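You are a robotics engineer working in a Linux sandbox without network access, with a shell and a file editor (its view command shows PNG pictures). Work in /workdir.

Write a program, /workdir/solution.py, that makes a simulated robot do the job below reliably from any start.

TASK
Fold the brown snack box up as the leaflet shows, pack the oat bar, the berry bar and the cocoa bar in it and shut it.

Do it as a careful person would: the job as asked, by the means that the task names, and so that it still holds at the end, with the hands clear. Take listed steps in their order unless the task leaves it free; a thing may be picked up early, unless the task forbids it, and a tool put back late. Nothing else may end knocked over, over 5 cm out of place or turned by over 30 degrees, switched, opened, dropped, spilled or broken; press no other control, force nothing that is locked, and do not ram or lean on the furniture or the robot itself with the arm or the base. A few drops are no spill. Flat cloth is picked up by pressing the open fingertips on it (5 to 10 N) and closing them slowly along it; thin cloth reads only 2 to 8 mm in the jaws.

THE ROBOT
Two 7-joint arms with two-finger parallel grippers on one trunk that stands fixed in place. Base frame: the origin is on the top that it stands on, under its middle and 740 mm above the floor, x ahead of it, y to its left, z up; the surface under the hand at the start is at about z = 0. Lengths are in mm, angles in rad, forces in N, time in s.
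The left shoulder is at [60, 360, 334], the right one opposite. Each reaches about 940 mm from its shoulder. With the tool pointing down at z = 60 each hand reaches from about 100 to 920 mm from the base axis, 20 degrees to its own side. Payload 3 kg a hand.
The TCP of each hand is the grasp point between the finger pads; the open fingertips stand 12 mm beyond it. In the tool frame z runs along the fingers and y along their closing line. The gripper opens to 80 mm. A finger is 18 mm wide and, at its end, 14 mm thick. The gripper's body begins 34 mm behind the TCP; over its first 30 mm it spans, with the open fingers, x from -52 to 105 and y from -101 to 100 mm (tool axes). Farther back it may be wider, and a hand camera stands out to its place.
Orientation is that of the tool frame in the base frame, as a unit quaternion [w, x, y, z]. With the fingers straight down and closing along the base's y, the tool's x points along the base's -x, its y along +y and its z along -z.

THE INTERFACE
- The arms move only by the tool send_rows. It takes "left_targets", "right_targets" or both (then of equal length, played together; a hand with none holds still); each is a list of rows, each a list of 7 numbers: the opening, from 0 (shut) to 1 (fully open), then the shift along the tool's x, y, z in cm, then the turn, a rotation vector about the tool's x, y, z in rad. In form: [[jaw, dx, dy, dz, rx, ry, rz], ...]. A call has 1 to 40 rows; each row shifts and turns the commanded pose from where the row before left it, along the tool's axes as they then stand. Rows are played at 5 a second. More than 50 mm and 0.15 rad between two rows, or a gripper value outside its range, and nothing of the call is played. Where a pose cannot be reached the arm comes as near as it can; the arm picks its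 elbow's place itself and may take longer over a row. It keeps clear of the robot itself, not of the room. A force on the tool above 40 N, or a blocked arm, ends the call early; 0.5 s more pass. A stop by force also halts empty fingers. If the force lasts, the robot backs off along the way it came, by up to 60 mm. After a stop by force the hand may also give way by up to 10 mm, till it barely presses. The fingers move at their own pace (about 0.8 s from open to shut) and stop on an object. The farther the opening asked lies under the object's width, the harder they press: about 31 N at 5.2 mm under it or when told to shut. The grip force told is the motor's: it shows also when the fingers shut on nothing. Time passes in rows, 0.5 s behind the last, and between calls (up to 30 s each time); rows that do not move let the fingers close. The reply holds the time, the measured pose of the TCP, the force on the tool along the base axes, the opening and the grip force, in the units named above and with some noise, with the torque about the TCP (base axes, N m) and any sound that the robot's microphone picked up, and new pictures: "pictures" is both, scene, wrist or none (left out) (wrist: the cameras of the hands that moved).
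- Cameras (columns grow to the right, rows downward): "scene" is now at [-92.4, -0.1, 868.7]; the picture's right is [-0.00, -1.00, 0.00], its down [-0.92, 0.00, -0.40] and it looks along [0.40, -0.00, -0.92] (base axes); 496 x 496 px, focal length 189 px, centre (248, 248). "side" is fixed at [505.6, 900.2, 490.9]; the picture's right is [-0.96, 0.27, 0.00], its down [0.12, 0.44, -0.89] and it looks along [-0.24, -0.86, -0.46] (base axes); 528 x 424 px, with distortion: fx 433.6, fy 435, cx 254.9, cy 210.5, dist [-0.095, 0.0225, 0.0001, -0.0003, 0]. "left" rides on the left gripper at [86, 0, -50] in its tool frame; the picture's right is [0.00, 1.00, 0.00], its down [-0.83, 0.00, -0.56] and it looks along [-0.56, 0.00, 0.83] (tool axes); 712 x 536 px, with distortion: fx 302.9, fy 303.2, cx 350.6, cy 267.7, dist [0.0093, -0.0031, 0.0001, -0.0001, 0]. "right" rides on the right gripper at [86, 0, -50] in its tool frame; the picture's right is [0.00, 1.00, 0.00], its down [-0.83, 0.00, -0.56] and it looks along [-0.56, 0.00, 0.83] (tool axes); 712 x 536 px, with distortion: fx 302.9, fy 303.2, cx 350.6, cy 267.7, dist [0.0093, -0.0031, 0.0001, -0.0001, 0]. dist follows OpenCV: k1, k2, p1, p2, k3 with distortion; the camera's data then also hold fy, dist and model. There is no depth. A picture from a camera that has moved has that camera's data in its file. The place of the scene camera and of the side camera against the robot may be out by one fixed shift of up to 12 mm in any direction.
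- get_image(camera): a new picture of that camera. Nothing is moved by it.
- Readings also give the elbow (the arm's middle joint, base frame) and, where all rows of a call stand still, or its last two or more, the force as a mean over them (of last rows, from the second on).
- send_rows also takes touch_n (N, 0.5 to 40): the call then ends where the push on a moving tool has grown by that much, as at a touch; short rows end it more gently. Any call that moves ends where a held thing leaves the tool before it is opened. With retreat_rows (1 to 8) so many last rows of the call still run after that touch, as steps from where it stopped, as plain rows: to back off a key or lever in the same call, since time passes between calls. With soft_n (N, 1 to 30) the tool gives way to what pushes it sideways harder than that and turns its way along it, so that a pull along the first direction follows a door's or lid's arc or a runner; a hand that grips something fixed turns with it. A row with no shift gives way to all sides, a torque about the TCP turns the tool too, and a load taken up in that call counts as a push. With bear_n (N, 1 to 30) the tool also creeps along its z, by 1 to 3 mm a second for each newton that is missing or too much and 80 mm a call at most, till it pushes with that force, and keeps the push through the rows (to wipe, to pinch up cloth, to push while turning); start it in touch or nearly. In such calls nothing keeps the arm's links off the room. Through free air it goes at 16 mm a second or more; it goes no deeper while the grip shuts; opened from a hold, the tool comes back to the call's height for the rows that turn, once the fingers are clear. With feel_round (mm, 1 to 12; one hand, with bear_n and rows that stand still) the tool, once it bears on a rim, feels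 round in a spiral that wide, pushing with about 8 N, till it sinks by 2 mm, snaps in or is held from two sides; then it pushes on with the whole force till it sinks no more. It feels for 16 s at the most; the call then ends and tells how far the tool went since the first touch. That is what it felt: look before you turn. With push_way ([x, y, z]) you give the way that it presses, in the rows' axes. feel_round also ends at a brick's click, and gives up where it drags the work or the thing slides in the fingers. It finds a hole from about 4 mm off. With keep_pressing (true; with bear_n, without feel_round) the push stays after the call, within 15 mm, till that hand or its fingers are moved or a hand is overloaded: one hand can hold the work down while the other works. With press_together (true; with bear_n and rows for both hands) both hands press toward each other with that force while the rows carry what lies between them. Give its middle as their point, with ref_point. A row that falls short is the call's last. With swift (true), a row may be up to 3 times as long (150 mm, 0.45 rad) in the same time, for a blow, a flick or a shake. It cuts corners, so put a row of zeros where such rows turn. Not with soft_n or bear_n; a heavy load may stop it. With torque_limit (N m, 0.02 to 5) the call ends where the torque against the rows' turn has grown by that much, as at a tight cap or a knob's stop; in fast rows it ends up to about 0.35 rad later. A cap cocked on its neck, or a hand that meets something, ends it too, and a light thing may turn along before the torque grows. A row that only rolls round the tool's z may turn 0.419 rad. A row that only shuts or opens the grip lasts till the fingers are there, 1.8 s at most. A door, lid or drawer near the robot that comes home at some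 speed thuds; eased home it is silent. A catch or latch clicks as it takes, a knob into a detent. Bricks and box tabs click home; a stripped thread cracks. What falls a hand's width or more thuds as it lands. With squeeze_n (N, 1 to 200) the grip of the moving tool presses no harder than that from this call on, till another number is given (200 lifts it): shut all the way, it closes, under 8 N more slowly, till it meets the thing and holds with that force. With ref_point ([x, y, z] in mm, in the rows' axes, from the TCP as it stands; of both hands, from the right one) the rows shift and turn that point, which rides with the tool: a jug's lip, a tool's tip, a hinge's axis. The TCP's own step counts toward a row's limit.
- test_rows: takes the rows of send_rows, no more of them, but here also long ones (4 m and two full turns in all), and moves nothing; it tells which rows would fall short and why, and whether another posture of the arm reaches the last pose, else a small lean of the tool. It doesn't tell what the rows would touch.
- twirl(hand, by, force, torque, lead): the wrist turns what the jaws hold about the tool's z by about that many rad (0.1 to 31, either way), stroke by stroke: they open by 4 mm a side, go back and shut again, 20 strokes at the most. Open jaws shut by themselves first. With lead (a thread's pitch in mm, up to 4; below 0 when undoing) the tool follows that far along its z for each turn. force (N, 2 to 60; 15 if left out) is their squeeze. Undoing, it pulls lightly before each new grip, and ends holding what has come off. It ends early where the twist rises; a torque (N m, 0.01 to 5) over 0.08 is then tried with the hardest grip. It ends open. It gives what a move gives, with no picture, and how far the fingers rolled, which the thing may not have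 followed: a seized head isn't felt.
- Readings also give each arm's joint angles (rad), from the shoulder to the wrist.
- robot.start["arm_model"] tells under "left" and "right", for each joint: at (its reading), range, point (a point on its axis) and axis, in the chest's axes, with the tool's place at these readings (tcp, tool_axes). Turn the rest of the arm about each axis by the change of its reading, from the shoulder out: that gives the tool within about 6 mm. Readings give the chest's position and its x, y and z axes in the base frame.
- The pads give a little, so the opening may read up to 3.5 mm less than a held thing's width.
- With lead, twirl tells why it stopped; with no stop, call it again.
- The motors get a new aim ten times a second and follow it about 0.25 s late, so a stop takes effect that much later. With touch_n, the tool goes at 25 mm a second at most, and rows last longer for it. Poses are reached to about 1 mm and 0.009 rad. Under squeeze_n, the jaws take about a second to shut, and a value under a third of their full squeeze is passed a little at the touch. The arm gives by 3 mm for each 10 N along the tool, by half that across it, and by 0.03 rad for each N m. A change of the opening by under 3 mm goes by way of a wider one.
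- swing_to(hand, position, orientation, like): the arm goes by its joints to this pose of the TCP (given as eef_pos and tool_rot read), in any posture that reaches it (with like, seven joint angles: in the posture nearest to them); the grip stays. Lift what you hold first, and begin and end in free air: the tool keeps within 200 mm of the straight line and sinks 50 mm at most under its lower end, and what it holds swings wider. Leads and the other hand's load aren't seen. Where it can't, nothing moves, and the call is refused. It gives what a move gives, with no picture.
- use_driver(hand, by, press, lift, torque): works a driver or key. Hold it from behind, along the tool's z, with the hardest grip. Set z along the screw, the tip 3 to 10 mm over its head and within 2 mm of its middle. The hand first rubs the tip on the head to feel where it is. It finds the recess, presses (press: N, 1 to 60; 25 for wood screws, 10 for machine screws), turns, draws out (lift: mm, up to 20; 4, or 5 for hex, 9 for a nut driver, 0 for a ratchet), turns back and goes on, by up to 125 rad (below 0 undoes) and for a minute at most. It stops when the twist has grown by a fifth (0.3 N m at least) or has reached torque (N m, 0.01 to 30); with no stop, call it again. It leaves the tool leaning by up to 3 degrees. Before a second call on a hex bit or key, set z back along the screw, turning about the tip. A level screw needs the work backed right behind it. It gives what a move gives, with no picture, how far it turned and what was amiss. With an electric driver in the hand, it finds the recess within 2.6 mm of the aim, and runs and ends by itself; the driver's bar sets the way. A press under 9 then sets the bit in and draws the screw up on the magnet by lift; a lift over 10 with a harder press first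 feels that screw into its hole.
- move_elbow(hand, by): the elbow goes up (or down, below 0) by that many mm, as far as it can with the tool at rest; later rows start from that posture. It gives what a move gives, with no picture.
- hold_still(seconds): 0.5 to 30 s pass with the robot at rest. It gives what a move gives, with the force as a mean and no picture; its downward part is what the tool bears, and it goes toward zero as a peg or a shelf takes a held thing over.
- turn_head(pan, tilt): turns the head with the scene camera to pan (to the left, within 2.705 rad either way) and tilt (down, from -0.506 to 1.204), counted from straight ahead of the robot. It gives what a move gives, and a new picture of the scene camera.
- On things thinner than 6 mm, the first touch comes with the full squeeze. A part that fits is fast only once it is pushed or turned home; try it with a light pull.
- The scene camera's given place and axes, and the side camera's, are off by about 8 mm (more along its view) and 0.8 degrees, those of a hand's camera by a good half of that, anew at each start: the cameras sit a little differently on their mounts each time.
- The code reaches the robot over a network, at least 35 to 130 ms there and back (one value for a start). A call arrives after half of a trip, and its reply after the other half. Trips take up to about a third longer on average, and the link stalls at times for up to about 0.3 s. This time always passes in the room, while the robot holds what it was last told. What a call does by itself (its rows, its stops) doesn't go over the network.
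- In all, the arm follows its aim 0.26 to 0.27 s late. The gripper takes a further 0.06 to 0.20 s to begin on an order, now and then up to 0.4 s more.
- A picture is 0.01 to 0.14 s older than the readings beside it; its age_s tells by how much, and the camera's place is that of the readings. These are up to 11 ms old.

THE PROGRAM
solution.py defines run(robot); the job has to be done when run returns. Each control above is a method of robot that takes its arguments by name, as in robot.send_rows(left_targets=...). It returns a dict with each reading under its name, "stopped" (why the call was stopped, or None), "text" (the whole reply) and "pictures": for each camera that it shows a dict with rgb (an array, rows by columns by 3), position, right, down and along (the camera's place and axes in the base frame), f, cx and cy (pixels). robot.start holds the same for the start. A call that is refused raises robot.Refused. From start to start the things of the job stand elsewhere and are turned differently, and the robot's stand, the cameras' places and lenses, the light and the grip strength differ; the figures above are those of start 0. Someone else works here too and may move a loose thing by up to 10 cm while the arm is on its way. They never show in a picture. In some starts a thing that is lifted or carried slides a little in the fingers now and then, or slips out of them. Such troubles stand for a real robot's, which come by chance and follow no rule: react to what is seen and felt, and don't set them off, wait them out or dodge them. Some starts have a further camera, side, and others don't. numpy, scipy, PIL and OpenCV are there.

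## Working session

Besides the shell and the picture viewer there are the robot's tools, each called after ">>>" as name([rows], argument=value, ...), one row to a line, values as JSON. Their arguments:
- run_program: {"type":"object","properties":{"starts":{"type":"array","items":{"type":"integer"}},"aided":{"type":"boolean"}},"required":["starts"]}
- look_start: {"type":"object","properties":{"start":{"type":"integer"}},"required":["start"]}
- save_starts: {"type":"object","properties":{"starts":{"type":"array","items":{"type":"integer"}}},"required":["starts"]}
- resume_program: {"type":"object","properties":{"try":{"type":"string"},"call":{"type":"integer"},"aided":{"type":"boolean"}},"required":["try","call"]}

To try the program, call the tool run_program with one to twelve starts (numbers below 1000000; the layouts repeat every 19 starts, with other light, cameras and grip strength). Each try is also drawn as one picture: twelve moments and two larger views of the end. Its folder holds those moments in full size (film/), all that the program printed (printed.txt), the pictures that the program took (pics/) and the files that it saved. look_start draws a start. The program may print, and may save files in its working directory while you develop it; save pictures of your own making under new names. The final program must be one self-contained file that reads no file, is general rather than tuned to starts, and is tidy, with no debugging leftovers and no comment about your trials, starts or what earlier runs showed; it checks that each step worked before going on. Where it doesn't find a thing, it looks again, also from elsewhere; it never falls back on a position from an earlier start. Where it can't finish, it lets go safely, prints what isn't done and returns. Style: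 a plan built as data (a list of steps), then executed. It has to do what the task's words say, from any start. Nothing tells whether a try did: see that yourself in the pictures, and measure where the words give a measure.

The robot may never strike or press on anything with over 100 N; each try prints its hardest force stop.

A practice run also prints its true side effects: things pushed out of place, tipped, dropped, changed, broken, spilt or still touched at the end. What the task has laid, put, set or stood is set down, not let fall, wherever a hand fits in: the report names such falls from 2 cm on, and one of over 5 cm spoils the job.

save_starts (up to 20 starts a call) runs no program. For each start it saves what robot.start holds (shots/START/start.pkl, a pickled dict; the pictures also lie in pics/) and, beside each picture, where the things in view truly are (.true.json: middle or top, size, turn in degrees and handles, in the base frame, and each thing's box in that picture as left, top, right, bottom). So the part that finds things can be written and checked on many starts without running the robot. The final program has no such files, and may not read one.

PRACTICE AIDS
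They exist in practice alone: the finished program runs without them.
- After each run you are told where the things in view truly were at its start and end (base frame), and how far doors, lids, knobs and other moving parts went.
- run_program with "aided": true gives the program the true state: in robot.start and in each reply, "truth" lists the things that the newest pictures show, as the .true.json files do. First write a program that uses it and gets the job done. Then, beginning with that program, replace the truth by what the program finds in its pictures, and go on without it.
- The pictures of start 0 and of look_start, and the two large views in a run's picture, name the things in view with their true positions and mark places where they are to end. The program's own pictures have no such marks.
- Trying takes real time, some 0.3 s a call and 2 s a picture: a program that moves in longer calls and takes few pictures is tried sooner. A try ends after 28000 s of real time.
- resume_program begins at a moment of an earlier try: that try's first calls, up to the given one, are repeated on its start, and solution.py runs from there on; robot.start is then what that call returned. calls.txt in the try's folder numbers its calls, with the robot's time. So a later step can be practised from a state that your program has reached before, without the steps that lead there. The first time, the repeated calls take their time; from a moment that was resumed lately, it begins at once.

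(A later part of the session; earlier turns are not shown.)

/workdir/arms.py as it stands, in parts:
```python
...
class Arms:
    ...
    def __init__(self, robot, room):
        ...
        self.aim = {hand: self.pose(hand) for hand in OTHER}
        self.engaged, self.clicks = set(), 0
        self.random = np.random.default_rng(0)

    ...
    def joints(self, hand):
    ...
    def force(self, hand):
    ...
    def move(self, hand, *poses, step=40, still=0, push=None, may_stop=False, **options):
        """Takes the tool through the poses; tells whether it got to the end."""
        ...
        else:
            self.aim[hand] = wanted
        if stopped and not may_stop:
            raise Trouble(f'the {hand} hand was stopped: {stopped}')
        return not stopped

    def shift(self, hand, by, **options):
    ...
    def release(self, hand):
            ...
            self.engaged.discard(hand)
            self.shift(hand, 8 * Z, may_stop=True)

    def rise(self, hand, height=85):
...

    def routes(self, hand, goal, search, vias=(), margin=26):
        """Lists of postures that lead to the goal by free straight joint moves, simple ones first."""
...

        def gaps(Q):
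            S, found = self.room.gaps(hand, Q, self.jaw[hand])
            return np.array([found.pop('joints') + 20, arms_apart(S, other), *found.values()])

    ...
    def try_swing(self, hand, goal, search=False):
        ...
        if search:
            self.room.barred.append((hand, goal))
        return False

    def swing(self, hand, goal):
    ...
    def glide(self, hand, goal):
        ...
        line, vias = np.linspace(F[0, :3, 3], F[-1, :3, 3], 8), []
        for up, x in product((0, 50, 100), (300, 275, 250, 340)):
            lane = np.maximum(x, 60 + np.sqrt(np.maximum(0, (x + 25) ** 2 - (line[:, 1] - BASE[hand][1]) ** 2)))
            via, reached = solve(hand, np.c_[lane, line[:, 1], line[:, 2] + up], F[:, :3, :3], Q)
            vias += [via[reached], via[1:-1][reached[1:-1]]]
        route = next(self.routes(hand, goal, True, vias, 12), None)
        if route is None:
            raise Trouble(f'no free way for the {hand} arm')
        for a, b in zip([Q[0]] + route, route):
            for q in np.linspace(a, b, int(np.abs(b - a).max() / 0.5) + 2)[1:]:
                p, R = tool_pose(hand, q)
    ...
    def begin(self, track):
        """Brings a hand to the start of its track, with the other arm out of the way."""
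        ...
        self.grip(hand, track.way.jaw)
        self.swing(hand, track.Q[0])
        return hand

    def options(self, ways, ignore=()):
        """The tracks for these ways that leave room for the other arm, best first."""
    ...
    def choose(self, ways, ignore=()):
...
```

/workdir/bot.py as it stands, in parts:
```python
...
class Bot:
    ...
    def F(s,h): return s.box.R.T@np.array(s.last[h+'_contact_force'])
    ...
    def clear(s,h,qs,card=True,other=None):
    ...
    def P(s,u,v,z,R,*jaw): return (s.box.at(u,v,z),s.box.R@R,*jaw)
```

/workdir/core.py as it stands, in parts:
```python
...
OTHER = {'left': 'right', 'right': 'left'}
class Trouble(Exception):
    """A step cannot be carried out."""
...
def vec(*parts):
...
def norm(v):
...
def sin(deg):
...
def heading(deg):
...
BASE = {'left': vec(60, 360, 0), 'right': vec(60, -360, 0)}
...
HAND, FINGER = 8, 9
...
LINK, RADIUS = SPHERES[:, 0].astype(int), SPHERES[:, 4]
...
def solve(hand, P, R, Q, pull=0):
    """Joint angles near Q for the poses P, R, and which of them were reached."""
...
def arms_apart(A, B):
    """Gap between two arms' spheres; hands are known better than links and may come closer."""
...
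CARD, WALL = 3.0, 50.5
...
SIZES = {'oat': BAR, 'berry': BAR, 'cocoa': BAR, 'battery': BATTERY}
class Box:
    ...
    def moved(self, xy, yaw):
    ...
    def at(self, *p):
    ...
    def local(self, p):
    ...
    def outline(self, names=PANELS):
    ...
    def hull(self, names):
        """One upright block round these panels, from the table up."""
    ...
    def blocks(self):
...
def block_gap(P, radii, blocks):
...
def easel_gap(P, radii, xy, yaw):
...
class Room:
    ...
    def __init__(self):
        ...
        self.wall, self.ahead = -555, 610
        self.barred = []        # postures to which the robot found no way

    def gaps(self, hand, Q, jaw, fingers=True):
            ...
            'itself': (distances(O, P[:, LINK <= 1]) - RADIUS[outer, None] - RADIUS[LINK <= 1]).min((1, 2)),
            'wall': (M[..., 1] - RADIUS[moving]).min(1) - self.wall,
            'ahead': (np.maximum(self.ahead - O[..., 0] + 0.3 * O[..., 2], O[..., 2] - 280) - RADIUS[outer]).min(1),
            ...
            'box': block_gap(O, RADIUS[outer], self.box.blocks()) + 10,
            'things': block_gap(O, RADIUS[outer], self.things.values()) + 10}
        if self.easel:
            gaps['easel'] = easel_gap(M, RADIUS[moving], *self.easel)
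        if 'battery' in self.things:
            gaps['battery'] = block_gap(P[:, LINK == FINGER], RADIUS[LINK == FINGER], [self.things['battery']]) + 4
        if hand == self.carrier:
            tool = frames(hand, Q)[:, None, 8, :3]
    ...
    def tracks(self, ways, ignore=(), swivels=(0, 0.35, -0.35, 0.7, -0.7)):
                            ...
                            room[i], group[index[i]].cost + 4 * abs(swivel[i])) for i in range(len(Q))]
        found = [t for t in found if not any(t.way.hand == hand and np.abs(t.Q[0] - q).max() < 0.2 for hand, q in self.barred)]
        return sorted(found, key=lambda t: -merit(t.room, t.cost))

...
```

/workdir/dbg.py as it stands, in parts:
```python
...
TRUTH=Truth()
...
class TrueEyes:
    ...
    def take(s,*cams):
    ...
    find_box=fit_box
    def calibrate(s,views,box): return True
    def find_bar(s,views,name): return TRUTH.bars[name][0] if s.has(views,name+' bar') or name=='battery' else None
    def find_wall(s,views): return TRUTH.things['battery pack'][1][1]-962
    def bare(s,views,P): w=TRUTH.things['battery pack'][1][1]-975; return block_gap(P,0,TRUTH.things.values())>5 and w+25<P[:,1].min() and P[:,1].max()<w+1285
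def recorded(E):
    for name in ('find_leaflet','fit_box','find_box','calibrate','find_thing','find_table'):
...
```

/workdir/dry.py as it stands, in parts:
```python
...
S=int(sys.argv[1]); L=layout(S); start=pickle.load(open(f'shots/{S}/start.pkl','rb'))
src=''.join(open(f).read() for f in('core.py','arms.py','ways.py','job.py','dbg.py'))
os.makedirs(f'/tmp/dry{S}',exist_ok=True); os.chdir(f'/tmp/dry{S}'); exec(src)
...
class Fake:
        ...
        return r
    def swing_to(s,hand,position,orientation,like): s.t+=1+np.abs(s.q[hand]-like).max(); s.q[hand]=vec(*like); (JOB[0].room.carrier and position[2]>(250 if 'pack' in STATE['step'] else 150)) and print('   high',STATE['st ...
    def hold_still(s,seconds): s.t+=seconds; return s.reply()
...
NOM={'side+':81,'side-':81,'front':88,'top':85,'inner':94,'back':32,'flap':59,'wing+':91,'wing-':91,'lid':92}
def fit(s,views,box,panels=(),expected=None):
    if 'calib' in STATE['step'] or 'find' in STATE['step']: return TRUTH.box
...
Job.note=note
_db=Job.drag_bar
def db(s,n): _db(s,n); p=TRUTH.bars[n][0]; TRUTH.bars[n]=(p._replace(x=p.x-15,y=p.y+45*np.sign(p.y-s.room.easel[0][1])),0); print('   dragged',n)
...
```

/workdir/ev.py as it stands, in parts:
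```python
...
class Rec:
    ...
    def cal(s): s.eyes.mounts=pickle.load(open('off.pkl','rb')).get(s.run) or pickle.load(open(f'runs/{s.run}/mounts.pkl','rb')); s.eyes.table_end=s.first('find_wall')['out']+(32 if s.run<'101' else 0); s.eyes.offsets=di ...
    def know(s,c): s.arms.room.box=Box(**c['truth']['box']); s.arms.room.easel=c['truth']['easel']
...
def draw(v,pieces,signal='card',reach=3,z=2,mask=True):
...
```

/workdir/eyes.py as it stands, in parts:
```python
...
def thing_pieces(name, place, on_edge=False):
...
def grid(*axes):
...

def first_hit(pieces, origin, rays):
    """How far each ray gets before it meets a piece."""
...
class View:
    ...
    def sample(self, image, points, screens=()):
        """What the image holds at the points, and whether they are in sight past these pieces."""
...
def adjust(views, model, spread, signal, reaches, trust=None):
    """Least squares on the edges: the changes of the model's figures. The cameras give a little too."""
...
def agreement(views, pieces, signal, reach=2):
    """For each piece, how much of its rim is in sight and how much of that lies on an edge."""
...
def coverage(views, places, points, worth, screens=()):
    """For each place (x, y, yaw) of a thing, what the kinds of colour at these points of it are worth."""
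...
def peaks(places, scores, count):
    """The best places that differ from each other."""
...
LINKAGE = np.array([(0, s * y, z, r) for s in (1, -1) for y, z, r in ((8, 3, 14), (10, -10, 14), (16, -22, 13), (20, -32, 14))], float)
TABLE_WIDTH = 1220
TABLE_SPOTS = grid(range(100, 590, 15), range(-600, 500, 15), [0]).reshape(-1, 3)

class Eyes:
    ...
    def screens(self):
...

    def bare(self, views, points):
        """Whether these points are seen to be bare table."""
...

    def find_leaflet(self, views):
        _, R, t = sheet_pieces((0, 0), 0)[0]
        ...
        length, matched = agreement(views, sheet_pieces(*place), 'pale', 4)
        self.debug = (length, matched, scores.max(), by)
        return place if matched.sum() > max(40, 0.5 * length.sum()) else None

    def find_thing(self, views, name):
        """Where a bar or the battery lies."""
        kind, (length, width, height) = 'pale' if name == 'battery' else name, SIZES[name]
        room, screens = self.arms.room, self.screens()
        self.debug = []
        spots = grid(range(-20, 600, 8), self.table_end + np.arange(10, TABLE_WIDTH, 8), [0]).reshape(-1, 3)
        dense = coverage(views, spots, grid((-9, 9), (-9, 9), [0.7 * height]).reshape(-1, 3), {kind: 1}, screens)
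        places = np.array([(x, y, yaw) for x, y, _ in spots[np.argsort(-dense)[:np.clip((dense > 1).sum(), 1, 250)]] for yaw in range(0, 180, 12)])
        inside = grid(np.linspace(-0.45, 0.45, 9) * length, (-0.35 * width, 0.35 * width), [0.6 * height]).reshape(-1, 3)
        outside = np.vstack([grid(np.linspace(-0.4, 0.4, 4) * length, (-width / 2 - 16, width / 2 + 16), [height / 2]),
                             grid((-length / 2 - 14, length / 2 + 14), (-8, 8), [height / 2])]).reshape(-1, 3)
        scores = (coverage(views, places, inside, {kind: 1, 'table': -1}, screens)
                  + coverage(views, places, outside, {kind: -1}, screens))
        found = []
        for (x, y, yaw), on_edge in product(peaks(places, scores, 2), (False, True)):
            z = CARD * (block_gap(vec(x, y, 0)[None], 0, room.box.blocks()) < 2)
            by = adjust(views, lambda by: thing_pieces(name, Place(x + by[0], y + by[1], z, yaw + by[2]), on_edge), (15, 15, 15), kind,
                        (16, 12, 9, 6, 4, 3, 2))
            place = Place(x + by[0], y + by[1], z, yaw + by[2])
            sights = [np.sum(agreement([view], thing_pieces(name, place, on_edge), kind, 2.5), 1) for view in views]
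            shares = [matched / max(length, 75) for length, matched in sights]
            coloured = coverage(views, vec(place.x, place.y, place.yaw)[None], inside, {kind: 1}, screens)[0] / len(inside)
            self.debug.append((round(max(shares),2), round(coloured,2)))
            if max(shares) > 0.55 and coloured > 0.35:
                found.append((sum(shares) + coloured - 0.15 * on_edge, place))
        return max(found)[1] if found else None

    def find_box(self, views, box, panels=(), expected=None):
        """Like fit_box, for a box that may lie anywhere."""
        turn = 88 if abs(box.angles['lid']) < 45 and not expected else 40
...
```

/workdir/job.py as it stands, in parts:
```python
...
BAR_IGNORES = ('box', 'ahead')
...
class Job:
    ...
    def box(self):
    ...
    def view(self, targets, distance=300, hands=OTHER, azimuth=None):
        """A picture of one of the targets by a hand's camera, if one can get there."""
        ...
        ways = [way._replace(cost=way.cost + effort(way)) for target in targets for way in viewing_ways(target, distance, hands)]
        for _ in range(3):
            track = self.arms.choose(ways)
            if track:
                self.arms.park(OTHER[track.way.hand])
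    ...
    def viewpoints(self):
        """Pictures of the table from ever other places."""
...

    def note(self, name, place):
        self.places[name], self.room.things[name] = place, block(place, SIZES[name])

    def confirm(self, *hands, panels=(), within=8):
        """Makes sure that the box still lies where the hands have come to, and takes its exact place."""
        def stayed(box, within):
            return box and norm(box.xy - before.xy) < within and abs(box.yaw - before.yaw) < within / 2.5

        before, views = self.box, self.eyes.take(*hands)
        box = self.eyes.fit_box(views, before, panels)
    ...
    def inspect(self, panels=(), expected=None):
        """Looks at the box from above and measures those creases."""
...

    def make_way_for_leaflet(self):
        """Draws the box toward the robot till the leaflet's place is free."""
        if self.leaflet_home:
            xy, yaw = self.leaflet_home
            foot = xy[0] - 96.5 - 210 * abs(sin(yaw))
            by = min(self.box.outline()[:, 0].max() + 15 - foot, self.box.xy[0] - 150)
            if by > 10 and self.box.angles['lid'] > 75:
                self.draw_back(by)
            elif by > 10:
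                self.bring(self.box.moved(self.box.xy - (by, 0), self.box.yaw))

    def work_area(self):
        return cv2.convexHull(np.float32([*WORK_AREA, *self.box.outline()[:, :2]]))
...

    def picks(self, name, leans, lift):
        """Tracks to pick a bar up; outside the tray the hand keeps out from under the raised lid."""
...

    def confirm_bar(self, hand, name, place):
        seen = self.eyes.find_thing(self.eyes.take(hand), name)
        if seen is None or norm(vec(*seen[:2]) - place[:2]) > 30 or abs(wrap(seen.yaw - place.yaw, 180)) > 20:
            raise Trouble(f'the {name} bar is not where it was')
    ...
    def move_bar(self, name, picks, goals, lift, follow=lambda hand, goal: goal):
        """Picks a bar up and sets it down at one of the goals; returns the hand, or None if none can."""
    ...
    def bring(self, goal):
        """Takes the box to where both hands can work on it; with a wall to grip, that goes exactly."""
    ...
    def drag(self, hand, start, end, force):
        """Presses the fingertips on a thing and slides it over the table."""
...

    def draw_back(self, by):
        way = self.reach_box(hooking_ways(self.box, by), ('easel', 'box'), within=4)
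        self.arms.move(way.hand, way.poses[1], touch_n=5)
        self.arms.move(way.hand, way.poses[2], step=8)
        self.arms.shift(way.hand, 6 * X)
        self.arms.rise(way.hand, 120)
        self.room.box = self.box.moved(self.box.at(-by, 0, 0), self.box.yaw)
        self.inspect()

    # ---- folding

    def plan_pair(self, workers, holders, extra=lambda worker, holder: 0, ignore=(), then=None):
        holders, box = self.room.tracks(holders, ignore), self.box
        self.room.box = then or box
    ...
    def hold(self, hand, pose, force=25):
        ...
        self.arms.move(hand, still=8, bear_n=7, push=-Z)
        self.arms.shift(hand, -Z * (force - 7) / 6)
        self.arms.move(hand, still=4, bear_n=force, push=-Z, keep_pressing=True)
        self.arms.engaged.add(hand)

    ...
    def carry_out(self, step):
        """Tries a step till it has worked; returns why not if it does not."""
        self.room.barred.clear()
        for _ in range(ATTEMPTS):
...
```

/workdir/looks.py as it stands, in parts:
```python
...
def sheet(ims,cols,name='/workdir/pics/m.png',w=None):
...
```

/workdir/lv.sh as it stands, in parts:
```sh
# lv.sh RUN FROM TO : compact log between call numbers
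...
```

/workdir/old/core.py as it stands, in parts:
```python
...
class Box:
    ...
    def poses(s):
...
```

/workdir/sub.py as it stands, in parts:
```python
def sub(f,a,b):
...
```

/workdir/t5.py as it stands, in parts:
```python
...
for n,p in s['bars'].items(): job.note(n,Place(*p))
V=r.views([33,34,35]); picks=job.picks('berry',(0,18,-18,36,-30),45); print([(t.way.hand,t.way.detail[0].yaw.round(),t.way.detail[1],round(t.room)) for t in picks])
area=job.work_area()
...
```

>>> resume_program(try="102_start74", call=133)

```text
start 74: the program ran to its end; ended at 248 s after 26 calls; force stops 0; side effects: none; picture: runs/104_start74/film.png
truly, at the start (base frame, mm): brown snack box middle [126.0, -176.0, 2.0], turned -156.0 degrees; oat bar middle [363.0, 330.0, 10.0], turned -176.0 degrees; brown snack box inside top [126.0, -178.0, 3.0], turned -156.0 degrees; berry bar middle [510.0, 294.0, 10.0], turned 3.0 degrees; cocoa bar middle [325.0, -330.0, 13.0], turned 108.0 degrees; leaflet middle [503.0, -212.0, 133.0], turned -86.0 degrees; brown snack box left lid wing middle [311.0, -344.0, 2.0], turned to -0.0 degrees (shut 90.0, open 0.0); brown snack box left back ear middle [273.0, -236.0, 2.0], turned to 0.0 degrees (shut 90.0, open 0.0); battery pack middle [500.0, 170.0, 13.0], turned -168.0 degrees; brown snack box lid middle [218.0, -382.0, 2.0], turned to 0.0 degrees (shut 90.0, open 0.0); brown snack box back wall middle [173.0, -282.0, 2.0], turned to -0.0 degrees (shut 90.0, open 0.0); brown snack box left side middle [226.0, -131.0, 2.0], turned to 0.0 degrees (shut 90.0, open 0.0); brown snack box lid flap middle [261.0, -478.0, 2.0], turned to 0.0 degrees (shut 90.0, open 0.0); brown snack box left front ear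 middle [178.0, -24.0, 2.0], turned to 0.0 degrees (shut 90.0, open 0.0); charging chart middle [761.0, -150.0, 133.0], turned 90.0 degrees
truly, at the end (base frame, mm): brown snack box middle [241.0, -63.0, 2.0], turned -167.0 degrees; oat bar middle [521.0, 371.0, 10.0], turned 180.0 degrees; brown snack box inside top [241.0, -64.0, 3.0], turned -167.0 degrees; berry bar middle [510.0, 294.0, 10.0], turned 3.0 degrees; cocoa bar middle [400.0, -528.0, 10.0], turned 90.0 degrees; brown snack box right back ear middle [160.0, -199.0, 2.0], turned to 0.0 degrees (shut 90.0, open 0.0); brown snack box right lid wing middle [195.0, -308.0, 2.0], turned to 0.0 degrees (shut 90.0, open 0.0); brown snack box back wall middle [267.0, -175.0, 2.0], turned to -0.0 degrees (shut 90.0, open 0.0); brown snack box right side middle [134.0, -88.0, 2.0], turned to 0.0 degrees (shut 90.0, open 0.0); brown snack box lid middle [292.0, -282.0, 2.0], turned to 0.0 degrees (shut 90.0, open 0.0); brown snack box left back ear middle [374.0, -150.0, 2.0], turned to 0.0 degrees (shut 90.0, open 0.0); brown snack box right front ear middle [107.0, 27.0, 2.0], turned to 0.0 degrees (shut 90.0, open 0.0); brown snack box lid flap middle [316.0, -385.0, 2.0], turned to 0.0 degrees (shut 90.0, open 0.0); brown snack box left lid wing middle [390.0, -263.0, 2.0], turned to 0.0 degrees (shut 90.0, open 0.0); brown snack box left side middle [348.0, -38.0, 2.0], turned to -0.0 degrees (shut 90.0, open 0.0); brown snack box front wall middle [215.0, 49.0, 2.0], turned to 0.0 degrees (shut 90.0, open 0.0)
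truly, parts that move: brown snack box left lid wing turns from 90 (shut) to 0 (open) degrees: -0 at the start, -0 to -0 on the way, 0 at the end; brown snack box left back ear turns from 90 (shut) to 0 (open) degrees: 0 at the start, 0 to 0 on the way, 0 at the end; brown snack box lid turns from 90 (shut) to 0 (open) degrees: 0 at the start, 0 to 0 on the way, 0 at the end; brown snack box back wall turns from 90 (shut) to 0 (open) degrees: -0 at the start, -0 to -0 on the way, -0 at the end; brown snack box left side turns from 90 (shut) to 0 (open) degrees: 0 at the start, 0 to 0 on the way, -0 at the end; brown snack box lid flap turns from 90 (shut) to 0 (open) degrees: 0 at the start, 0 to 0 on the way, 0 at the end; brown snack box left front ear turns from 90 (shut) to 0 (open) degrees: 0 at the start, 0 to 0 on the way, 0 at the end; brown snack box front wall turns from 90 (shut) to 0 (open) degrees: -0 at the start, -0 to -0 on the way, 0 at the end
[ 151.3 -209.2   88.1] [[-1.  -0.  -0.2]
 [ 0.   1.  -0.1]
 [ 0.2 -0.1 -1. ]] [1.13, 0.47, 0.26, 2.18, 0.24, 0.42, 1.16] [-0.06, -0.95, -0.0, 2.75, 0.0, 1.34, -0.06]
[1. 0. 0.] every row is in reach
[-1. -0. -0.] left hand would fall short: row 1 (row 1: the arm would meet the robot's body; short by 30.0 mm and 0.0 rad; no clear posture reaches the last pose from here; i
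[0. 1. 0.] every row is in reach
[-0. -1. -0.] left hand would fall short: row 1 (row 1: the arm would meet the robot's body; short by 30.0 mm and 0.0 rad; no clear posture reaches the last pose from here; i
[0. 0. 1.] every row is in reach
[-0. -0. -1.] every row is in reach
-30 -60 (np.float64(188.1), ['meet the other arm'])
-30 -30 (np.float64(188.1), ['meet the other arm'])
-30 0 (np.float64(98.1), ["meet the robot's body"])
-30 30 None
-30 60 None
0 -60 (np.float64(188.1), ['meet the other arm'])
0 -30 (np.float64(98.1), ["meet the robot's body"])
0 0 None
0 30 None
0 60 None
30 -60 (np.float64(78.1), ["meet the robot's body"])
30 -30 None
30 0 None
30 30 None
30 60 None
60 -60 None
60 -30 None
60 0 None
60 30 None
60 60 None
```

```bash
cd /workdir && sed -i "s/; print(\[(t.way.hand,t.way.detail\[0\].yaw.round(),t.way.detail\[1\],round(t.room)) for t in picks\])/; print({(t.way.hand,t.way.detail[1]) for t in picks}, job.places)/" t5.py && OMP_NUM_THREADS=1 python t5.py | cut -c1-900; python lay2.py | head -19
```

```text
{('left', -30), ('left', 18), ('right', -30), ('left', -18), ('right', 18), ('left', 36), ('right', -18), ('right', 36), ('right', 0)} {'battery': Place(x=np.float64(451.00129985500746), y=np.float64(116.67660078678682), z=np.float64(0.0), yaw=np.float64(101.8422405583377)), 'oat': Place(x=np.float64(521.0612140269623), y=np.float64(283.65115050914585), z=np.float64(0.0), yaw=np.float64(95.00348555867534)), 'berry': Place(x=np.float64(319.7658601566591), y=np.float64(274.38405124106157), z=np.float64(0.0), yaw=np.float64(171.94427361682935)), 'cocoa': Place(x=np.float64(426.481272094752), y=np.float64(-662.1365783827131), z=np.float64(0.0), yaw=np.float64(120.05808232248317))}
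262
bare []
handy set()
-814 (array([ 516.57, -251.89]), np.float64(0.7913332980943677))
0 leaf(461,-100,-82) oat (277,389,148) berr(452,433,47) coco(421,-520,-11) batt(500,270,-168) []
1 leaf(402,109,-86) oat (264,520,140) berr(388,611,80) coco(271,-205,15) batt(450,420,-168) []
2 leaf(477,-139,-93) oat (339,349,-95) berr(497,340,172) coco(483,-441,-13) batt(500,170,-168) []
3 leaf(473,-60,-96) oat (401,259,-98) berr(277,475,-148) coco(487,-386,-80) batt(500,370,-168) []
4 leaf(500,-63,-91) oat (551,444,60) berr(327,366,-175) coco(438,-478,58) batt(500,270,-168) []
5 leaf(484,-136,-88) oat (311,-134,-123) berr(266,200,-150) coco(534,-467,150) batt(500,170,-168) []
6 leaf(388,-236,-83) oat (157,238,-24) berr(320,275,-8) coco(426,-661,-60) batt(450,120,-168) []
7 leaf(405,-145,-94) oat (234,219,-88) berr(334,353,170) coco(393,-564,-126) batt(500,170,-168) []
8 leaf(415,-79,-89) oat (523,417,-24) berr(302,453,119) coco(376,-563,-75) batt(500,270,-168) []
9 leaf(450,-187,-89) oat (459,350,-89) berr(221,282,43) coco(351,-557,-51) batt(500,170,-168) []
10 leaf(462,45,-83) oat (255,363,72) berr(217,560,34) coco(477,-320,-60) batt(500,370,-168) []
11 leaf(478,29,-81) oat (505,546,57) berr(324,508,-12) coco(488,-316,-10) batt(500,370,-168) []
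12 leaf(493,-141,-95) oat (337,218,-174) berr(489,379,145) coco(535,-484,95) batt(500,220,-168) []
13 leaf(383,-141,-97) oat (361,394,178) berr(344,257,106) coco(467,-472,-109) batt(450,220,-168) []
14 leaf(434,100,-92) oat (236,418,35) berr(380,563,-178) coco(337,-258,-166) batt(450,420,-168) []
15 leaf(430,77,-93) oat (273,382,169) berr(458,561,162) coco(313,-249,32) batt(450,420,-168) []
16 leaf(366,21,-87) oat (280,367,89) berr(332,580,-128) coco(455,-291,-162) batt(450,420,-168) []
17 leaf(503,-212,-86) oat (363,330,-176) berr(510,294,3) coco(325,-330,108) batt(500,170,-168) []
18 leaf(514,-160,-90) oat (322,287,-15) berr(162,143,-146) coco(504,-467,-179) batt(500,170,-168) []
```

View /workdir/pics/m.png

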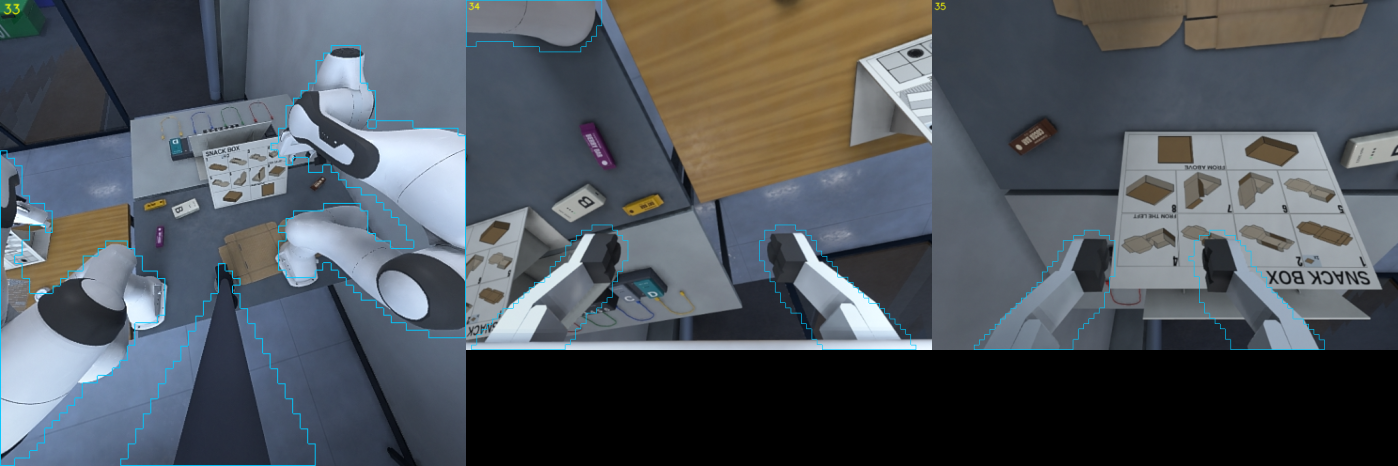

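```bash
cd /workdir && mkdir -p old/c6 && cp core.py arms.py ways.py eyes.py job.py old/c6/ && cat > e.py <<'E'
from sub import *
# shoulder margin, fingers against all things, barred postures as a cost
sub('core.py',"""            'wall': (M[..., 1]""","""            'shoulder': (norm(O - BASE[OTHER[hand]] - 334 * Z) - RADIUS[outer]).min(1) - 182,
            'wall': (M[..., 1]""")
sub('core.py',"""            'things': block_gap(O, RADIUS[outer], self.things.values()) + 10}""","""            'things': block_gap(O, RADIUS[outer], self.things.values()) + 10,
            'fingers': block_gap(P[:, LINK == FINGER], RADIUS[LINK == FINGER], self.things.values()) + 4}""")
sub('core.py',"""        if 'battery' in self.things:
            gaps['battery'] = block_gap(P[:, LINK == FINGER], RADIUS[LINK == FINGER], [self.things['battery']]) + 4
""","")
sub('core.py',"""        found = [t for t in found if not any(t.way.hand == hand and np.abs(t.Q[0] - q).max() < 0.2 for hand, q in self.barred)]
""","""        for hand, q in self.failed:
            found = [t._replace(cost=t.cost + 60 * (t.way.hand == hand and np.abs(t.Q[0] - q).max() < 0.2)) for t in found]
""")
sub('core.py',"self.barred = []        # postures to which the robot found no way","self.failed = []        # postures from or to which the robot found no way")
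sub('arms.py',"self.room.barred.append((hand, goal))","self.room.failed.append((hand, goal))")
sub('job.py',"self.room.barred.clear()","self.room.failed.clear()")
sub('arms.py',"""        if stopped and not may_stop:
""","""        if stopped and not may_stop:
            if stopped == 'out of reach':
                self.room.failed.append((hand, self.begun[hand]))
""")
sub('arms.py',"""        self.engaged, self.clicks = set(), 0
""","""        self.begun = {hand: self.joints(hand) for hand in OTHER}
        self.engaged, self.clicks = set(), 0
""")
sub('arms.py',"""        self.swing(hand, track.Q[0])
        return hand""","""        self.swing(hand, track.Q[0])
        self.begun[hand] = track.Q[0]
        return hand""")
sub('arms.py',"self.shift(hand, 8 * Z, may_stop=True)","self.shift(hand, 14 * Z, may_stop=True)")
sub('job.py',"""        self.arms.shift(hand, -Z * (force - 7) / 6)
        self.arms.move(hand, still=4, bear_n=force, push=-Z, keep_pressing=True)
""","""        for _ in range(3):
            self.arms.shift(hand, -Z * (force - self.arms.force(hand)[2]) / 4)
""")
# bare table
cut('eyes.py',"    def bare(self, views, points):","    def find_leaflet",'''    def on_table(self, points):
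        return np.abs(points[..., 1] - self.table_end - TABLE_WIDTH / 2) < TABLE_WIDTH / 2 - 10

    def bare(self, views, points):
        """Which of these points are seen to be bare table, lit or in shadow."""
        found = [view.sample(view.colour, points, self.screens()) for view in views]
        return self.on_table(points) & np.any([seen & (norm(colour * (1, 1, 0.6)) < 0.09) for colour, seen in found], 0)

''')
# bars
cut('job.py',"    def note(self, name, place):","    def confirm(self",'''    def note(self, name, place):
        self.places[name], self.room.things[name] = place, block(place, SIZES[name])
        if self.in_tray(place):
            del self.room.things[name]

    def in_tray(self, place):
        return self.box.angles['front'] > 60 and np.abs(self.box.local(vec(*place[:3]))).max() < 90

''')
cut('job.py',"    def picks(self, name, leans, lift):","    def confirm_bar",'''    def surroundings(self, name):
        """What a bar and the hand on it keep clear of; the folded box counts for a bar that lies outside it."""
        things = {other: block for other, block in self.room.things.items() if other != name}
        if self.box.angles['back'] > 10 and not self.in_tray(self.places[name]):
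            things.update(lid=self.box.hull(('lid', 'flap', 'wing+', 'wing-')), tray=self.box.hull(('floor', 'side+', 'side-')))
        return things

    def clearance(self, name, places):
        outlines = np.array([footprint(place) for place in places]) + CARD * Z
        gaps = np.minimum(block_gap(outlines, 0, self.surroundings(name).values()), easel_gap(outlines, 0, *self.room.easel))
        return np.where(self.eyes.on_table(outlines).all(1), gaps, -99)

    def picks(self, name, leans, lift, places=None):
        """Tracks to pick a bar up where it lies, or at one of the places."""
        self.room.things.pop(name, None)
        things, self.room.things = self.room.things, self.surroundings(name)
        tracks = self.arms.options(bar_ways(places or [(self.places[name], 0)], leans, OTHER, lift), BAR_IGNORES)
        self.room.things = things
        return tracks

    def park_bar(self, name):
        """Lays a bar on bare table beside the work, where a hand gets at it easily; else hands it over on the blank."""
        place, area = self.places[name], self.work_area()
        picks = self.picks(name, (0, 18, -18, 36, -30), 45)
        if not picks:
            return self.drag_bar(name)
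        spots = [Place(x, self.eyes.table_end + y, 0, yaw)
                 for x, y, yaw in product(range(190, 570, 30), range(130, TABLE_WIDTH - 50, 30), (0, 90))]
        spots = [(spot, norm(vec(*spot[:2]) - place[:2]) / 25 + max(0, 80 - gap) / 4)
                 for spot, gap in zip(spots, self.clearance(name, spots)) if gap > 35 and not reaches_into(spot, area, 15)
                 and (spot.x < 500 or abs(spot.y - self.room.easel[0][1]) > 420)]
        patches, bare = np.array([footprint(spot, 150, 96) for spot, _ in spots]), False
        for views in self.viewpoints():
            bare = bare | self.eyes.bare(views, patches)
            free = [spot for spot, share in zip(spots, bare.mean(1)) if share > 0.97]
            handy = {t.way.detail[0]._replace(yaw=t.way.detail[0].yaw % 180): t.way.cost
                     for t in self.arms.options(bar_ways(free, (0,), OTHER, 65), BAR_IGNORES) if t.room > 12}
            if self.move_bar(name, picks, list(handy.items()), 45):
                return
        middle = [(Place(x, 0, 0, yaw), 0) for x, yaw in product((280, 340), (0, 90))]
        if self.box.angles['side+'] > 10 or not self.move_bar(name, picks, middle, 45):
            raise Trouble(f'no free place for the {name} bar')

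    def drag_bar(self, name):
        """Draws a bar over the table to where a hand can get astride it."""
        place, ends = self.places[name], []
        for length, direction in product((45, 80), range(0, 360, 30)):
            way = [Place(*vec(*place[:3]) + part * length * heading(direction), place.yaw) for part in np.linspace(0, 1, 6)]
            gaps = self.clearance(name, way)
            if gaps[1:].min() > min(gaps[0] - 1, 5) and gaps[-1] > 12:
                ends.append((way[-1], length / 10 + max(0, 45 - gaps[-1]) / 3))
        for end in dict.fromkeys(pick.way.detail[0][:3] for pick in (self.picks(name, (0, 18, -18), 45, ends) if ends else ())):
            track = self.arms.choose(dragging_ways(place, vec(*end) - place[:3]), BAR_IGNORES)
            if track:
                hand = self.arms.begin(track)
                by = vec(*self.confirm_bar(hand, name, place)[:3]) - place[:3]
                return self.drag(hand, *[(p + by, R) for p, R in track.way.poses[1:]], 5)
        raise Trouble(f'the {name} bar is out of reach')

''')
cut('job.py',"    def make_way_for_leaflet(self):","    def work_area",'''    def make_way_for_leaflet(self):
        """Draws the box toward the robot till the leaflet's place is free."""
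        for _ in range(3 * bool(self.leaflet_home)):
            (x, _), yaw = self.leaflet_home
            foot = x - 96.5 - 210 * abs(sin(yaw))
            by = min(self.box.outline()[:, 0].max() + 15 - foot, self.box.xy[0] - 150)
            if by > 10 and self.box.angles['lid'] > 75:
                self.draw_back(by)
            elif by > 10:
                self.bring(self.box.moved(self.box.xy - (by, 0), self.box.yaw))

''')
cut('job.py',"    def draw_back(self, by):","    # ---- folding",'''    def draw_back(self, by):
        arms, track = self.arms, self.arms.choose(hooking_ways(self.box, by), ('easel', 'box'))
        if not track:
            raise Trouble('no hand gets behind the box')
        hand = arms.begin(track)
        if arms.move(hand, track.way.poses[1], touch_n=5, may_stop=True):
            arms.move(hand, track.way.poses[2], step=8)
            arms.shift(hand, 6 * X)
            self.room.box = self.box.moved(self.box.at(-by, 0, 0), self.box.yaw)
        arms.rise(hand, 120)
        self.inspect()

''')
E
python e.py; cat > t7.py <<'E'
from ev import *
r=Rec('102_start66'); r.cal()
cs=[c for c in r.calls if c['fn']=='find_bar' and c['out'] is None]; print([(c['ids'],c['args']) for c in cs])
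c=cs[0]; r.know(c); V=r.views(c['ids']); print(r.eyes.find_thing(V,'berry'),r.eyes.debug); P=Place(*c['truth']['bars']['berry'][0]); print(P)
print(agreement(V,thing_pieces('berry',P),'berry',2.5))
sheet([draw(V[0],thing_pieces('berry',P),'berry')],1,w=900)
E
OMP_NUM_THREADS=1 python t7.py; sh lv.sh 102_start66 48 57 200
```

```text
[([22], ['berry']), ([26], ['berry']), ([30], ['berry']), ([34], ['berry']), ([38], ['berry'])]
None [(np.float64(0.54), np.float32(0.83)), (np.float64(0.25), np.float32(0.78)), (np.float64(0.46), np.float32(0.61)), (np.float64(0.23), np.float32(0.33))]
Place(x=221.0, y=282.0, z=0, yaw=43.0)
[array([36.2 ,  5.09]), array([36.06,  5.09])]
 48 93.0 swing r [ 0.2 -11.6 149. ] F [-0.1 0.6 -0.3] w 79.8
 50 96.1 swing r [ 120.9 -296.9 370.1] F [-0.3 -0.7 -0.6] w 79.8
 53 96.1 calibrate [9, 10, 11, 12, 13, 14, 15, 16, 17, 18, 19, 20, 21] (209.0,-81.6,0.2) err [-0.7 0.6] -0.0 7.0s
 53 96.1 {'left': array([ 1.1, 0.7, -6.6, -0.2, -0.1, 0.2]), 'right': array([-1.6, 0.8, 4.6, -0.3, 0.2, 0.3]), 'scene': array([ 4.7, 2.5, -1.4, -0.2, 0.8, -0.5])}
 53 96.1 find_leaflet [1, 2, 3] (array([ 449.5, -186.8]), np.float64(1.4186137866122808)) err [-54.5 -0.8] 1.4 4.8s
 53 96.1 find_leaflet [19, 20, 21] (array([ 503.8, -185.5]), np.float64(0.22125254925920332)) err [-0.2 0.5] 0.2 4.8s
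 53 96.1 find_wall [19, 20, 21] -762 0.5s
 53 96.1 find_bar [19, 20, 21] battery [502.5 168.9 0. 102.1] err [1.6 2.2 0. ] 0.1 9.1s
 53 96.1 == STEP 3 clear_bar oat real 160 cpu 31
 53 96.1 find_bar [19, 20, 21] oat [460.4 347.1 0. 90.4] err [2.9 1.4 0. ] -0.6 5.0s
 53 96.1 find_bar [19, 20, 21] berry [221.5 282.1 0. 43.2] err [ 0.4 -0.2 0. ] 0.2 5.9s
 53 96.1 find_bar [19, 20, 21] cocoa [ 351.3 -555.6 0. 129.1] err [-0.9 1.1 0. ] 0.1 5.2s
 53 96.1 == STEP 4 clear_bar berry real 177 cpu 35
 53 96.1 find_bar [19, 20, 21] berry [221.5 282.1 0. 43.2] err [ 0.4 -0.2 0. ] 0.2 5.5s
 53 96.1 begin 11 r[221,282,0,43,36] ta11
 54 113.7 r [ 120.3 -297. 370. ] F [ 0. 0. -0.3] w 51.8
 55 118.0 swing r [ 12.7 364. 92.5] F [-1.2 -0.5 0. ] w 51.8
 56 118.0 find_bar [22] berry None 1.4s
 56 118.0 !! TROUBLE the berry bar is not where it was
 57 123.4 swing r [ 120.2 -297.1 369.5] F [-0.1 -0.4 -0.8] w 51.8
```

View /workdir/pics/m.png

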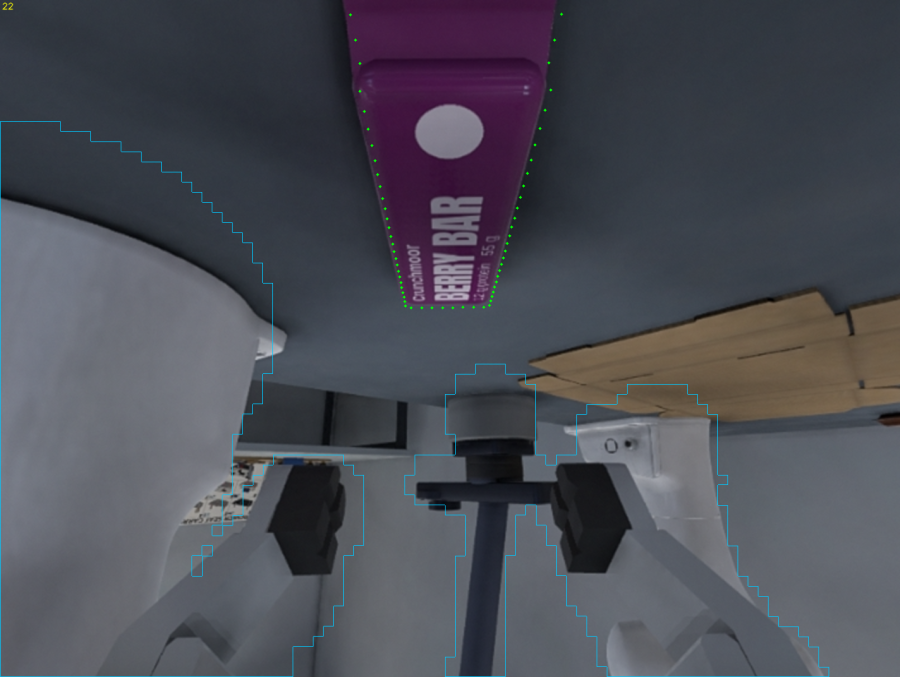

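```bash
cd /workdir && cat > e.py <<'E'
from sub import *
cut('eyes.py',"    def find_thing(self, views, name):","    def find_box",'''    def find_thing(self, views, name):
        """Where a bar or the battery lies."""
        kind, (length, width, height), screens = kind_of(name), SIZES[name], self.screens()
        spots = grid(range(-20, 600, 8), self.table_end + np.arange(10, TABLE_WIDTH, 8), [0]).reshape(-1, 3)
        dense = coverage(views, spots, grid((-9, 9), (-9, 9), [0.7 * height]).reshape(-1, 3), {kind: 1}, screens)
        spots = spots[np.argsort(-dense)[:np.clip((dense > 1).sum(), 1, 250)]]
        places = np.array([(x, y, yaw) for x, y, _ in spots for yaw in range(0, 180, 12)])
        outside = np.vstack([grid(np.linspace(-0.4, 0.4, 4) * length, (-width / 2 - 16, width / 2 + 16), [height / 2]),
                             grid((-length / 2 - 14, length / 2 + 14), (-8, 8), [height / 2])]).reshape(-1, 3)
        scores = (coverage(views, places, INSIDE * SIZES[name], {kind: 1, 'table': -1}, screens)
                  + coverage(views, places, outside, {kind: -1}, screens))
        return self.fit_thing(views, name, peaks(places, scores, 2))

    def fit_thing(self, views, name, guesses, rim=75):
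        """The thing's exact place near one of the guesses (x, y, yaw), if so much of its rim is seen there."""
        kind, found = kind_of(name), []
        for (x, y, yaw), on_edge in product(guesses, (False, True)):
            z = CARD * (block_gap(vec(x, y, 0)[None], 0, self.arms.room.box.blocks()) < 2)
            by = adjust(views, lambda by: thing_pieces(name, Place(x + by[0], y + by[1], z, yaw + by[2]), on_edge),
                        (15, 15, 15), kind, (16, 12, 9, 6, 4, 3, 2))
            place = Place(x + by[0], y + by[1], z, yaw + by[2])
            sights = [np.sum(agreement([view], thing_pieces(name, place, on_edge), kind, 2.5), 1) for view in views]
            shares = [matched / max(length, rim) for length, matched in sights]
            coloured = coverage(views, vec(x, y, yaw)[None] + by, INSIDE * SIZES[name], {kind: 1}, self.screens())[0] / len(INSIDE)
            if max(shares) > 0.55 and coloured > 0.35:
                found.append((sum(shares) + coloured - 0.15 * on_edge, place))
        return max(found)[1] if found else None

''')
sub('eyes.py','''def first_hit(pieces, origin, rays):''','''def kind_of(name):
    return 'pale' if name == 'battery' else name


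def first_hit(pieces, origin, rays):''')
sub('eyes.py','''TABLE_WIDTH = 1220
''','''INSIDE = grid(np.linspace(-0.45, 0.45, 9), (-0.35, 0.35), [0.6]).reshape(-1, 3)       # of a thing, as parts of its size
TABLE_WIDTH = 1220
''')
sub('eyes.py',"        self.debug = (length, matched, scores.max(), by)\n","")
sub('job.py',"""        seen = self.eyes.find_thing(self.eyes.take(hand), name)
""","""        views = self.eyes.take(hand)
        seen = self.eyes.find_thing(views, name) or self.eyes.fit_thing(views, name, [(place.x, place.y, place.yaw)], 35)
""")
cut('dbg.py',"    def bare(s,views,P)","def recorded",'''    def on_table(s,P): return np.abs(P[...,1]-s.table_end-610)<600
    def bare(s,views,P): return (block_gap(P[...,None,:],0,TRUTH.things.values())>5)&s.on_table(P)
    mounts=slack=table=table_end=None
    find_thing=find_bar
    def find_table(s,views): return s.find_wall(views)+32
''')
sub('dbg.py',"    def calibrate(s,views,box): return True","    def calibrate(s,views,box): return box")
E
python e.py; OMP_NUM_THREADS=1 python - <<'E'
from ev import *
r=Rec('102_start66'); r.cal()
for c in [c for c in r.calls if c['fn']=='find_bar' and c['out'] is None][:2]:
    r.know(c); V=r.views(c['ids']); print(r.eyes.find_thing(V,'berry'),r.eyes.fit_thing(V,'berry',[(221.5,282,43)],35),r.eyes.fit_thing(V,'berry',[(260,282,43)],35),r.eyes.fit_thing(V,'berry',[(250,310,43)],35))
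E
cat dryall.sh
python - <<'E'
from sub import *
sub('dry.py',"src=''.join(open(f).read() for f in('core.py','arms.py','ways.py','job.py','dbg.py'))","src=''.join(open(f).read() for f in('core.py','arms.py','ways.py','job.py','dbg.py')); TABLE_WIDTH=1220")
sub('dry.py',"def fit(s,views,box,panels=(),expected=None):","def fit(s,views,box,panels=(),expected=None,*a,**k):")
cut('dry.py',"_db=Job.drag_bar","_ml=",'''_dr=Job.drag
def dr(s,hand,start,end,force):
    _dr(s,hand,start,end,force)
    if force==5:
        n=min(TRUTH.bars,key=lambda n:norm(vec(*TRUTH.bars[n][0][:2])-start[0][:2])); p=TRUTH.bars[n][0]; by=end[0]-start[0]; TRUTH.bars[n]=(p._replace(x=p.x+by[0],y=p.y+by[1]),0); print('   dragged',n,np.round(p),by)
Job.drag=dr
''')
E
OMP_NUM_THREADS=1 timeout 500 python dry.py 2
```

```text
None Place(x=np.float64(222.30462220824768), y=np.float64(284.5113155429756), z=np.float64(0.0), yaw=np.float64(43.2096209478614)) None Place(x=np.float64(249.7319005532695), y=np.float64(310.3362088795548), z=np.float64(0.0), yaw=np.float64(43.27244859358221))
None Place(x=np.float64(222.58322416827045), y=np.float64(284.6597301491621), z=np.float64(0.0), yaw=np.float64(43.25491275979171)) None Place(x=np.float64(249.76050620098272), y=np.float64(310.22410767129344), z=np.float64(0.0), yaw=np.float64(43.27106213728087))
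export OMP_NUM_THREADS=1 OPENBLAS_NUM_THREADS=1; echo "$@" | tr ' ' '\n' | xargs -P2 -I{} sh -c 'python3 dry.py {} 99 skip > /tmp/dry_{}.txt 2>&1'; for i in "$@"; do cut -c1-110 /tmp/dry_$i.txt | grep -v "^end\|find_things right {'wall"; grep "^end" /tmp/dry_$i.txt | cut -c1-40; done
===== 2
   high 3 clear_bar oat 249
   high 3 clear_bar oat 420
   high 3 clear_bar oat 553
   high 3 clear_bar oat 624
   high 3 clear_bar oat 620
   high 3 clear_bar oat 540
   high 3 clear_bar oat 397
   high 3 clear_bar oat 501
   high 3 clear_bar oat 347
   park oat [339. 349.   0. -95.] [ 550. -570.    0.  180.]
   dragged cocoa [ 483. -441.    0.  -13.] [-69.3 -40.    0. ]
   ! 61 5 clear_bar cocoa: the cocoa bar is still in the way
   park cocoa [ 414. -481.    0.  -13.] [ 370. -540.    0.  270.]
   tight 11 fold_ear back ear- left {'apart': -11}
   tight 11 fold_ear back ear- right {'apart': -4}
end 486 799 s; real 115 cpu 115 (305.1,33.0,0.0) side+=81 side-=81 fe+=86 fe-=86 be+=86 be-=86 front=88 top=85 inner=94 back=88 lid=92 flap=59 wing+=91 wing-=91
```

```bash
cd /workdir && cat > e.py <<'E'
from sub import *
sub('arms.py','''    def routes(self, hand, goal, search, vias=(), margin=26):''','''    def routes(self, hand, goal, search, vias=(), margin=26, ceiling=2000):''')
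sub('arms.py','''            return np.array([found.pop('joints') + 20, arms_apart(S, other), *found.values()])''','''            return np.array([found.pop('joints') + 20, arms_apart(S, other), ceiling - S[:, -2, 2], *found.values()])''')
cut('arms.py',"        for up, x in product((0, 50, 100)","        for a, b in zip([Q[0]] + route",'''        for up, x in product((0, 50, 100), (300, 275, 250, 340)):
            lane = np.maximum(x, 60 + np.sqrt(np.maximum(0, (x + 25) ** 2 - (np.abs(line[:, 1]) - BASE['left'][1]) ** 2)))
            via, reached = solve(hand, np.c_[lane, line[:, 1], line[:, 2] + up], F[:, :3, :3], Q)
            vias += [via[reached], via[1:-1][reached[1:-1]]]
        route = next((route for above in (70, 160, 900)
                      for route in self.routes(hand, goal, above > 100, vias, 12, line[:, 2].max() + above)), None)
        if route is None:
            raise Trouble(f'no free way for the {hand} arm')
''')
E
python e.py; sed -i "s/position\[2\]>(250 if 'pack' in STATE\['step'\] else 150)/position[2]>(250 if 'pack' in STATE['step'] else 125)/" dry.py; time sh dryall.sh 0 1 2 3 4 5 6 7 8 9
```

```text
===== 0
   park oat [277. 389.   0. 148.] [280   0   0  90]
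   ! 46 3 clear_bar oat: the oat bar is still in the way
   park oat [280   0   0  90] [ 490. -410.    0.  270.]
end 117 175 s; real 18 cpu 18 (316.0,33.
===== 1
   park cocoa [ 271. -205.    0.   15.] [ 460. -260.    0.   90.]
   park oat [264. 520.   0. 140.] [220. 640.   0. 180.]
   ! 58 7 pack oat: the oat bar is hard to reach
   park cocoa [ 460. -260.    0.   90.] [ 490. -260.    0.  270.]
   ! 114 9 pack cocoa: the cocoa bar is hard to reach
   ! 129 9 pack cocoa: the cocoa bar is hard to reach
   ! 144 9 pack cocoa: the cocoa bar is hard to reach
FAILED 9 pack the cocoa bar the cocoa bar is hard to reach
end 147 202 s; real 46 cpu 47 (316.0,33.
===== 2
   high 3 clear_bar oat 176
   park oat [339. 349.   0. -95.] [ 550. -570.    0.  180.]
   dragged cocoa [ 483. -441.    0.  -13.] [-69.3 -40.    0. ]
   ! 59 5 clear_bar cocoa: the cocoa bar is still in the way
   park cocoa [ 414. -481.    0.  -13.] [ 370. -540.    0.  270.]
end 127 191 s; real 33 cpu 33 (316.0,33.
===== 3
   park oat [401. 259.   0. -98.] [460. 560.   0. 180.]
   park berry [ 277.  475.    0. -148.] [340. 530.   0. 180.]
   ! 73 8 pack berry: the berry bar is hard to reach
end 113 162 s; real 25 cpu 26 (316.0,33.
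===== 4
   park berry [ 327.  366.    0. -175.] [370. 430.   0. 180.]
end 99 145 s; real 15 cpu 15 (316.0,33.0
===== 5
   park oat [ 311. -134.    0. -123.] [520. 360.   0. 180.]
   park berry [ 266.  200.    0. -150.] [ 400. -570.    0.  270.]
end 119 171 s; real 36 cpu 35 (316.0,33.
===== 6
   ! 31 3 clear_bar oat: the oat bar is out of reach
   ! 31 3 clear_bar oat: the oat bar is out of reach
   ! 31 3 clear_bar oat: the oat bar is out of reach
FAILED 3 take the oat bar out of the way the oat bar is out of reach
end 31 56 s; real 7 cpu 8 (120.0,-201.0,
===== 7
   park oat [234. 219.   0. -88.] [460. 360.   0. 270.]
   park berry [334. 353.   0. 170.] [550. 360.   0.  90.]
end 113 162 s; real 20 cpu 20 (316.0,33.
===== 8
   park berry [302. 453.   0. 119.] [370. 460.   0.  90.]
   ! 61 8 pack berry: the berry bar is hard to reach
end 102 150 s; real 20 cpu 20 (316.0,33.
===== 9
   ! 32 4 clear_bar berry: the berry bar is out of reach
   ! 32 4 clear_bar berry: the berry bar is out of reach
   ! 32 4 clear_bar berry: the berry bar is out of reach
FAILED 4 take the berry bar out of the way the berry bar is out of reach
end 32 52 s; real 12 cpu 12 (209.8,-82.2
real	2m3.695s
user	3m50.894s
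sys	0m5.435s
```

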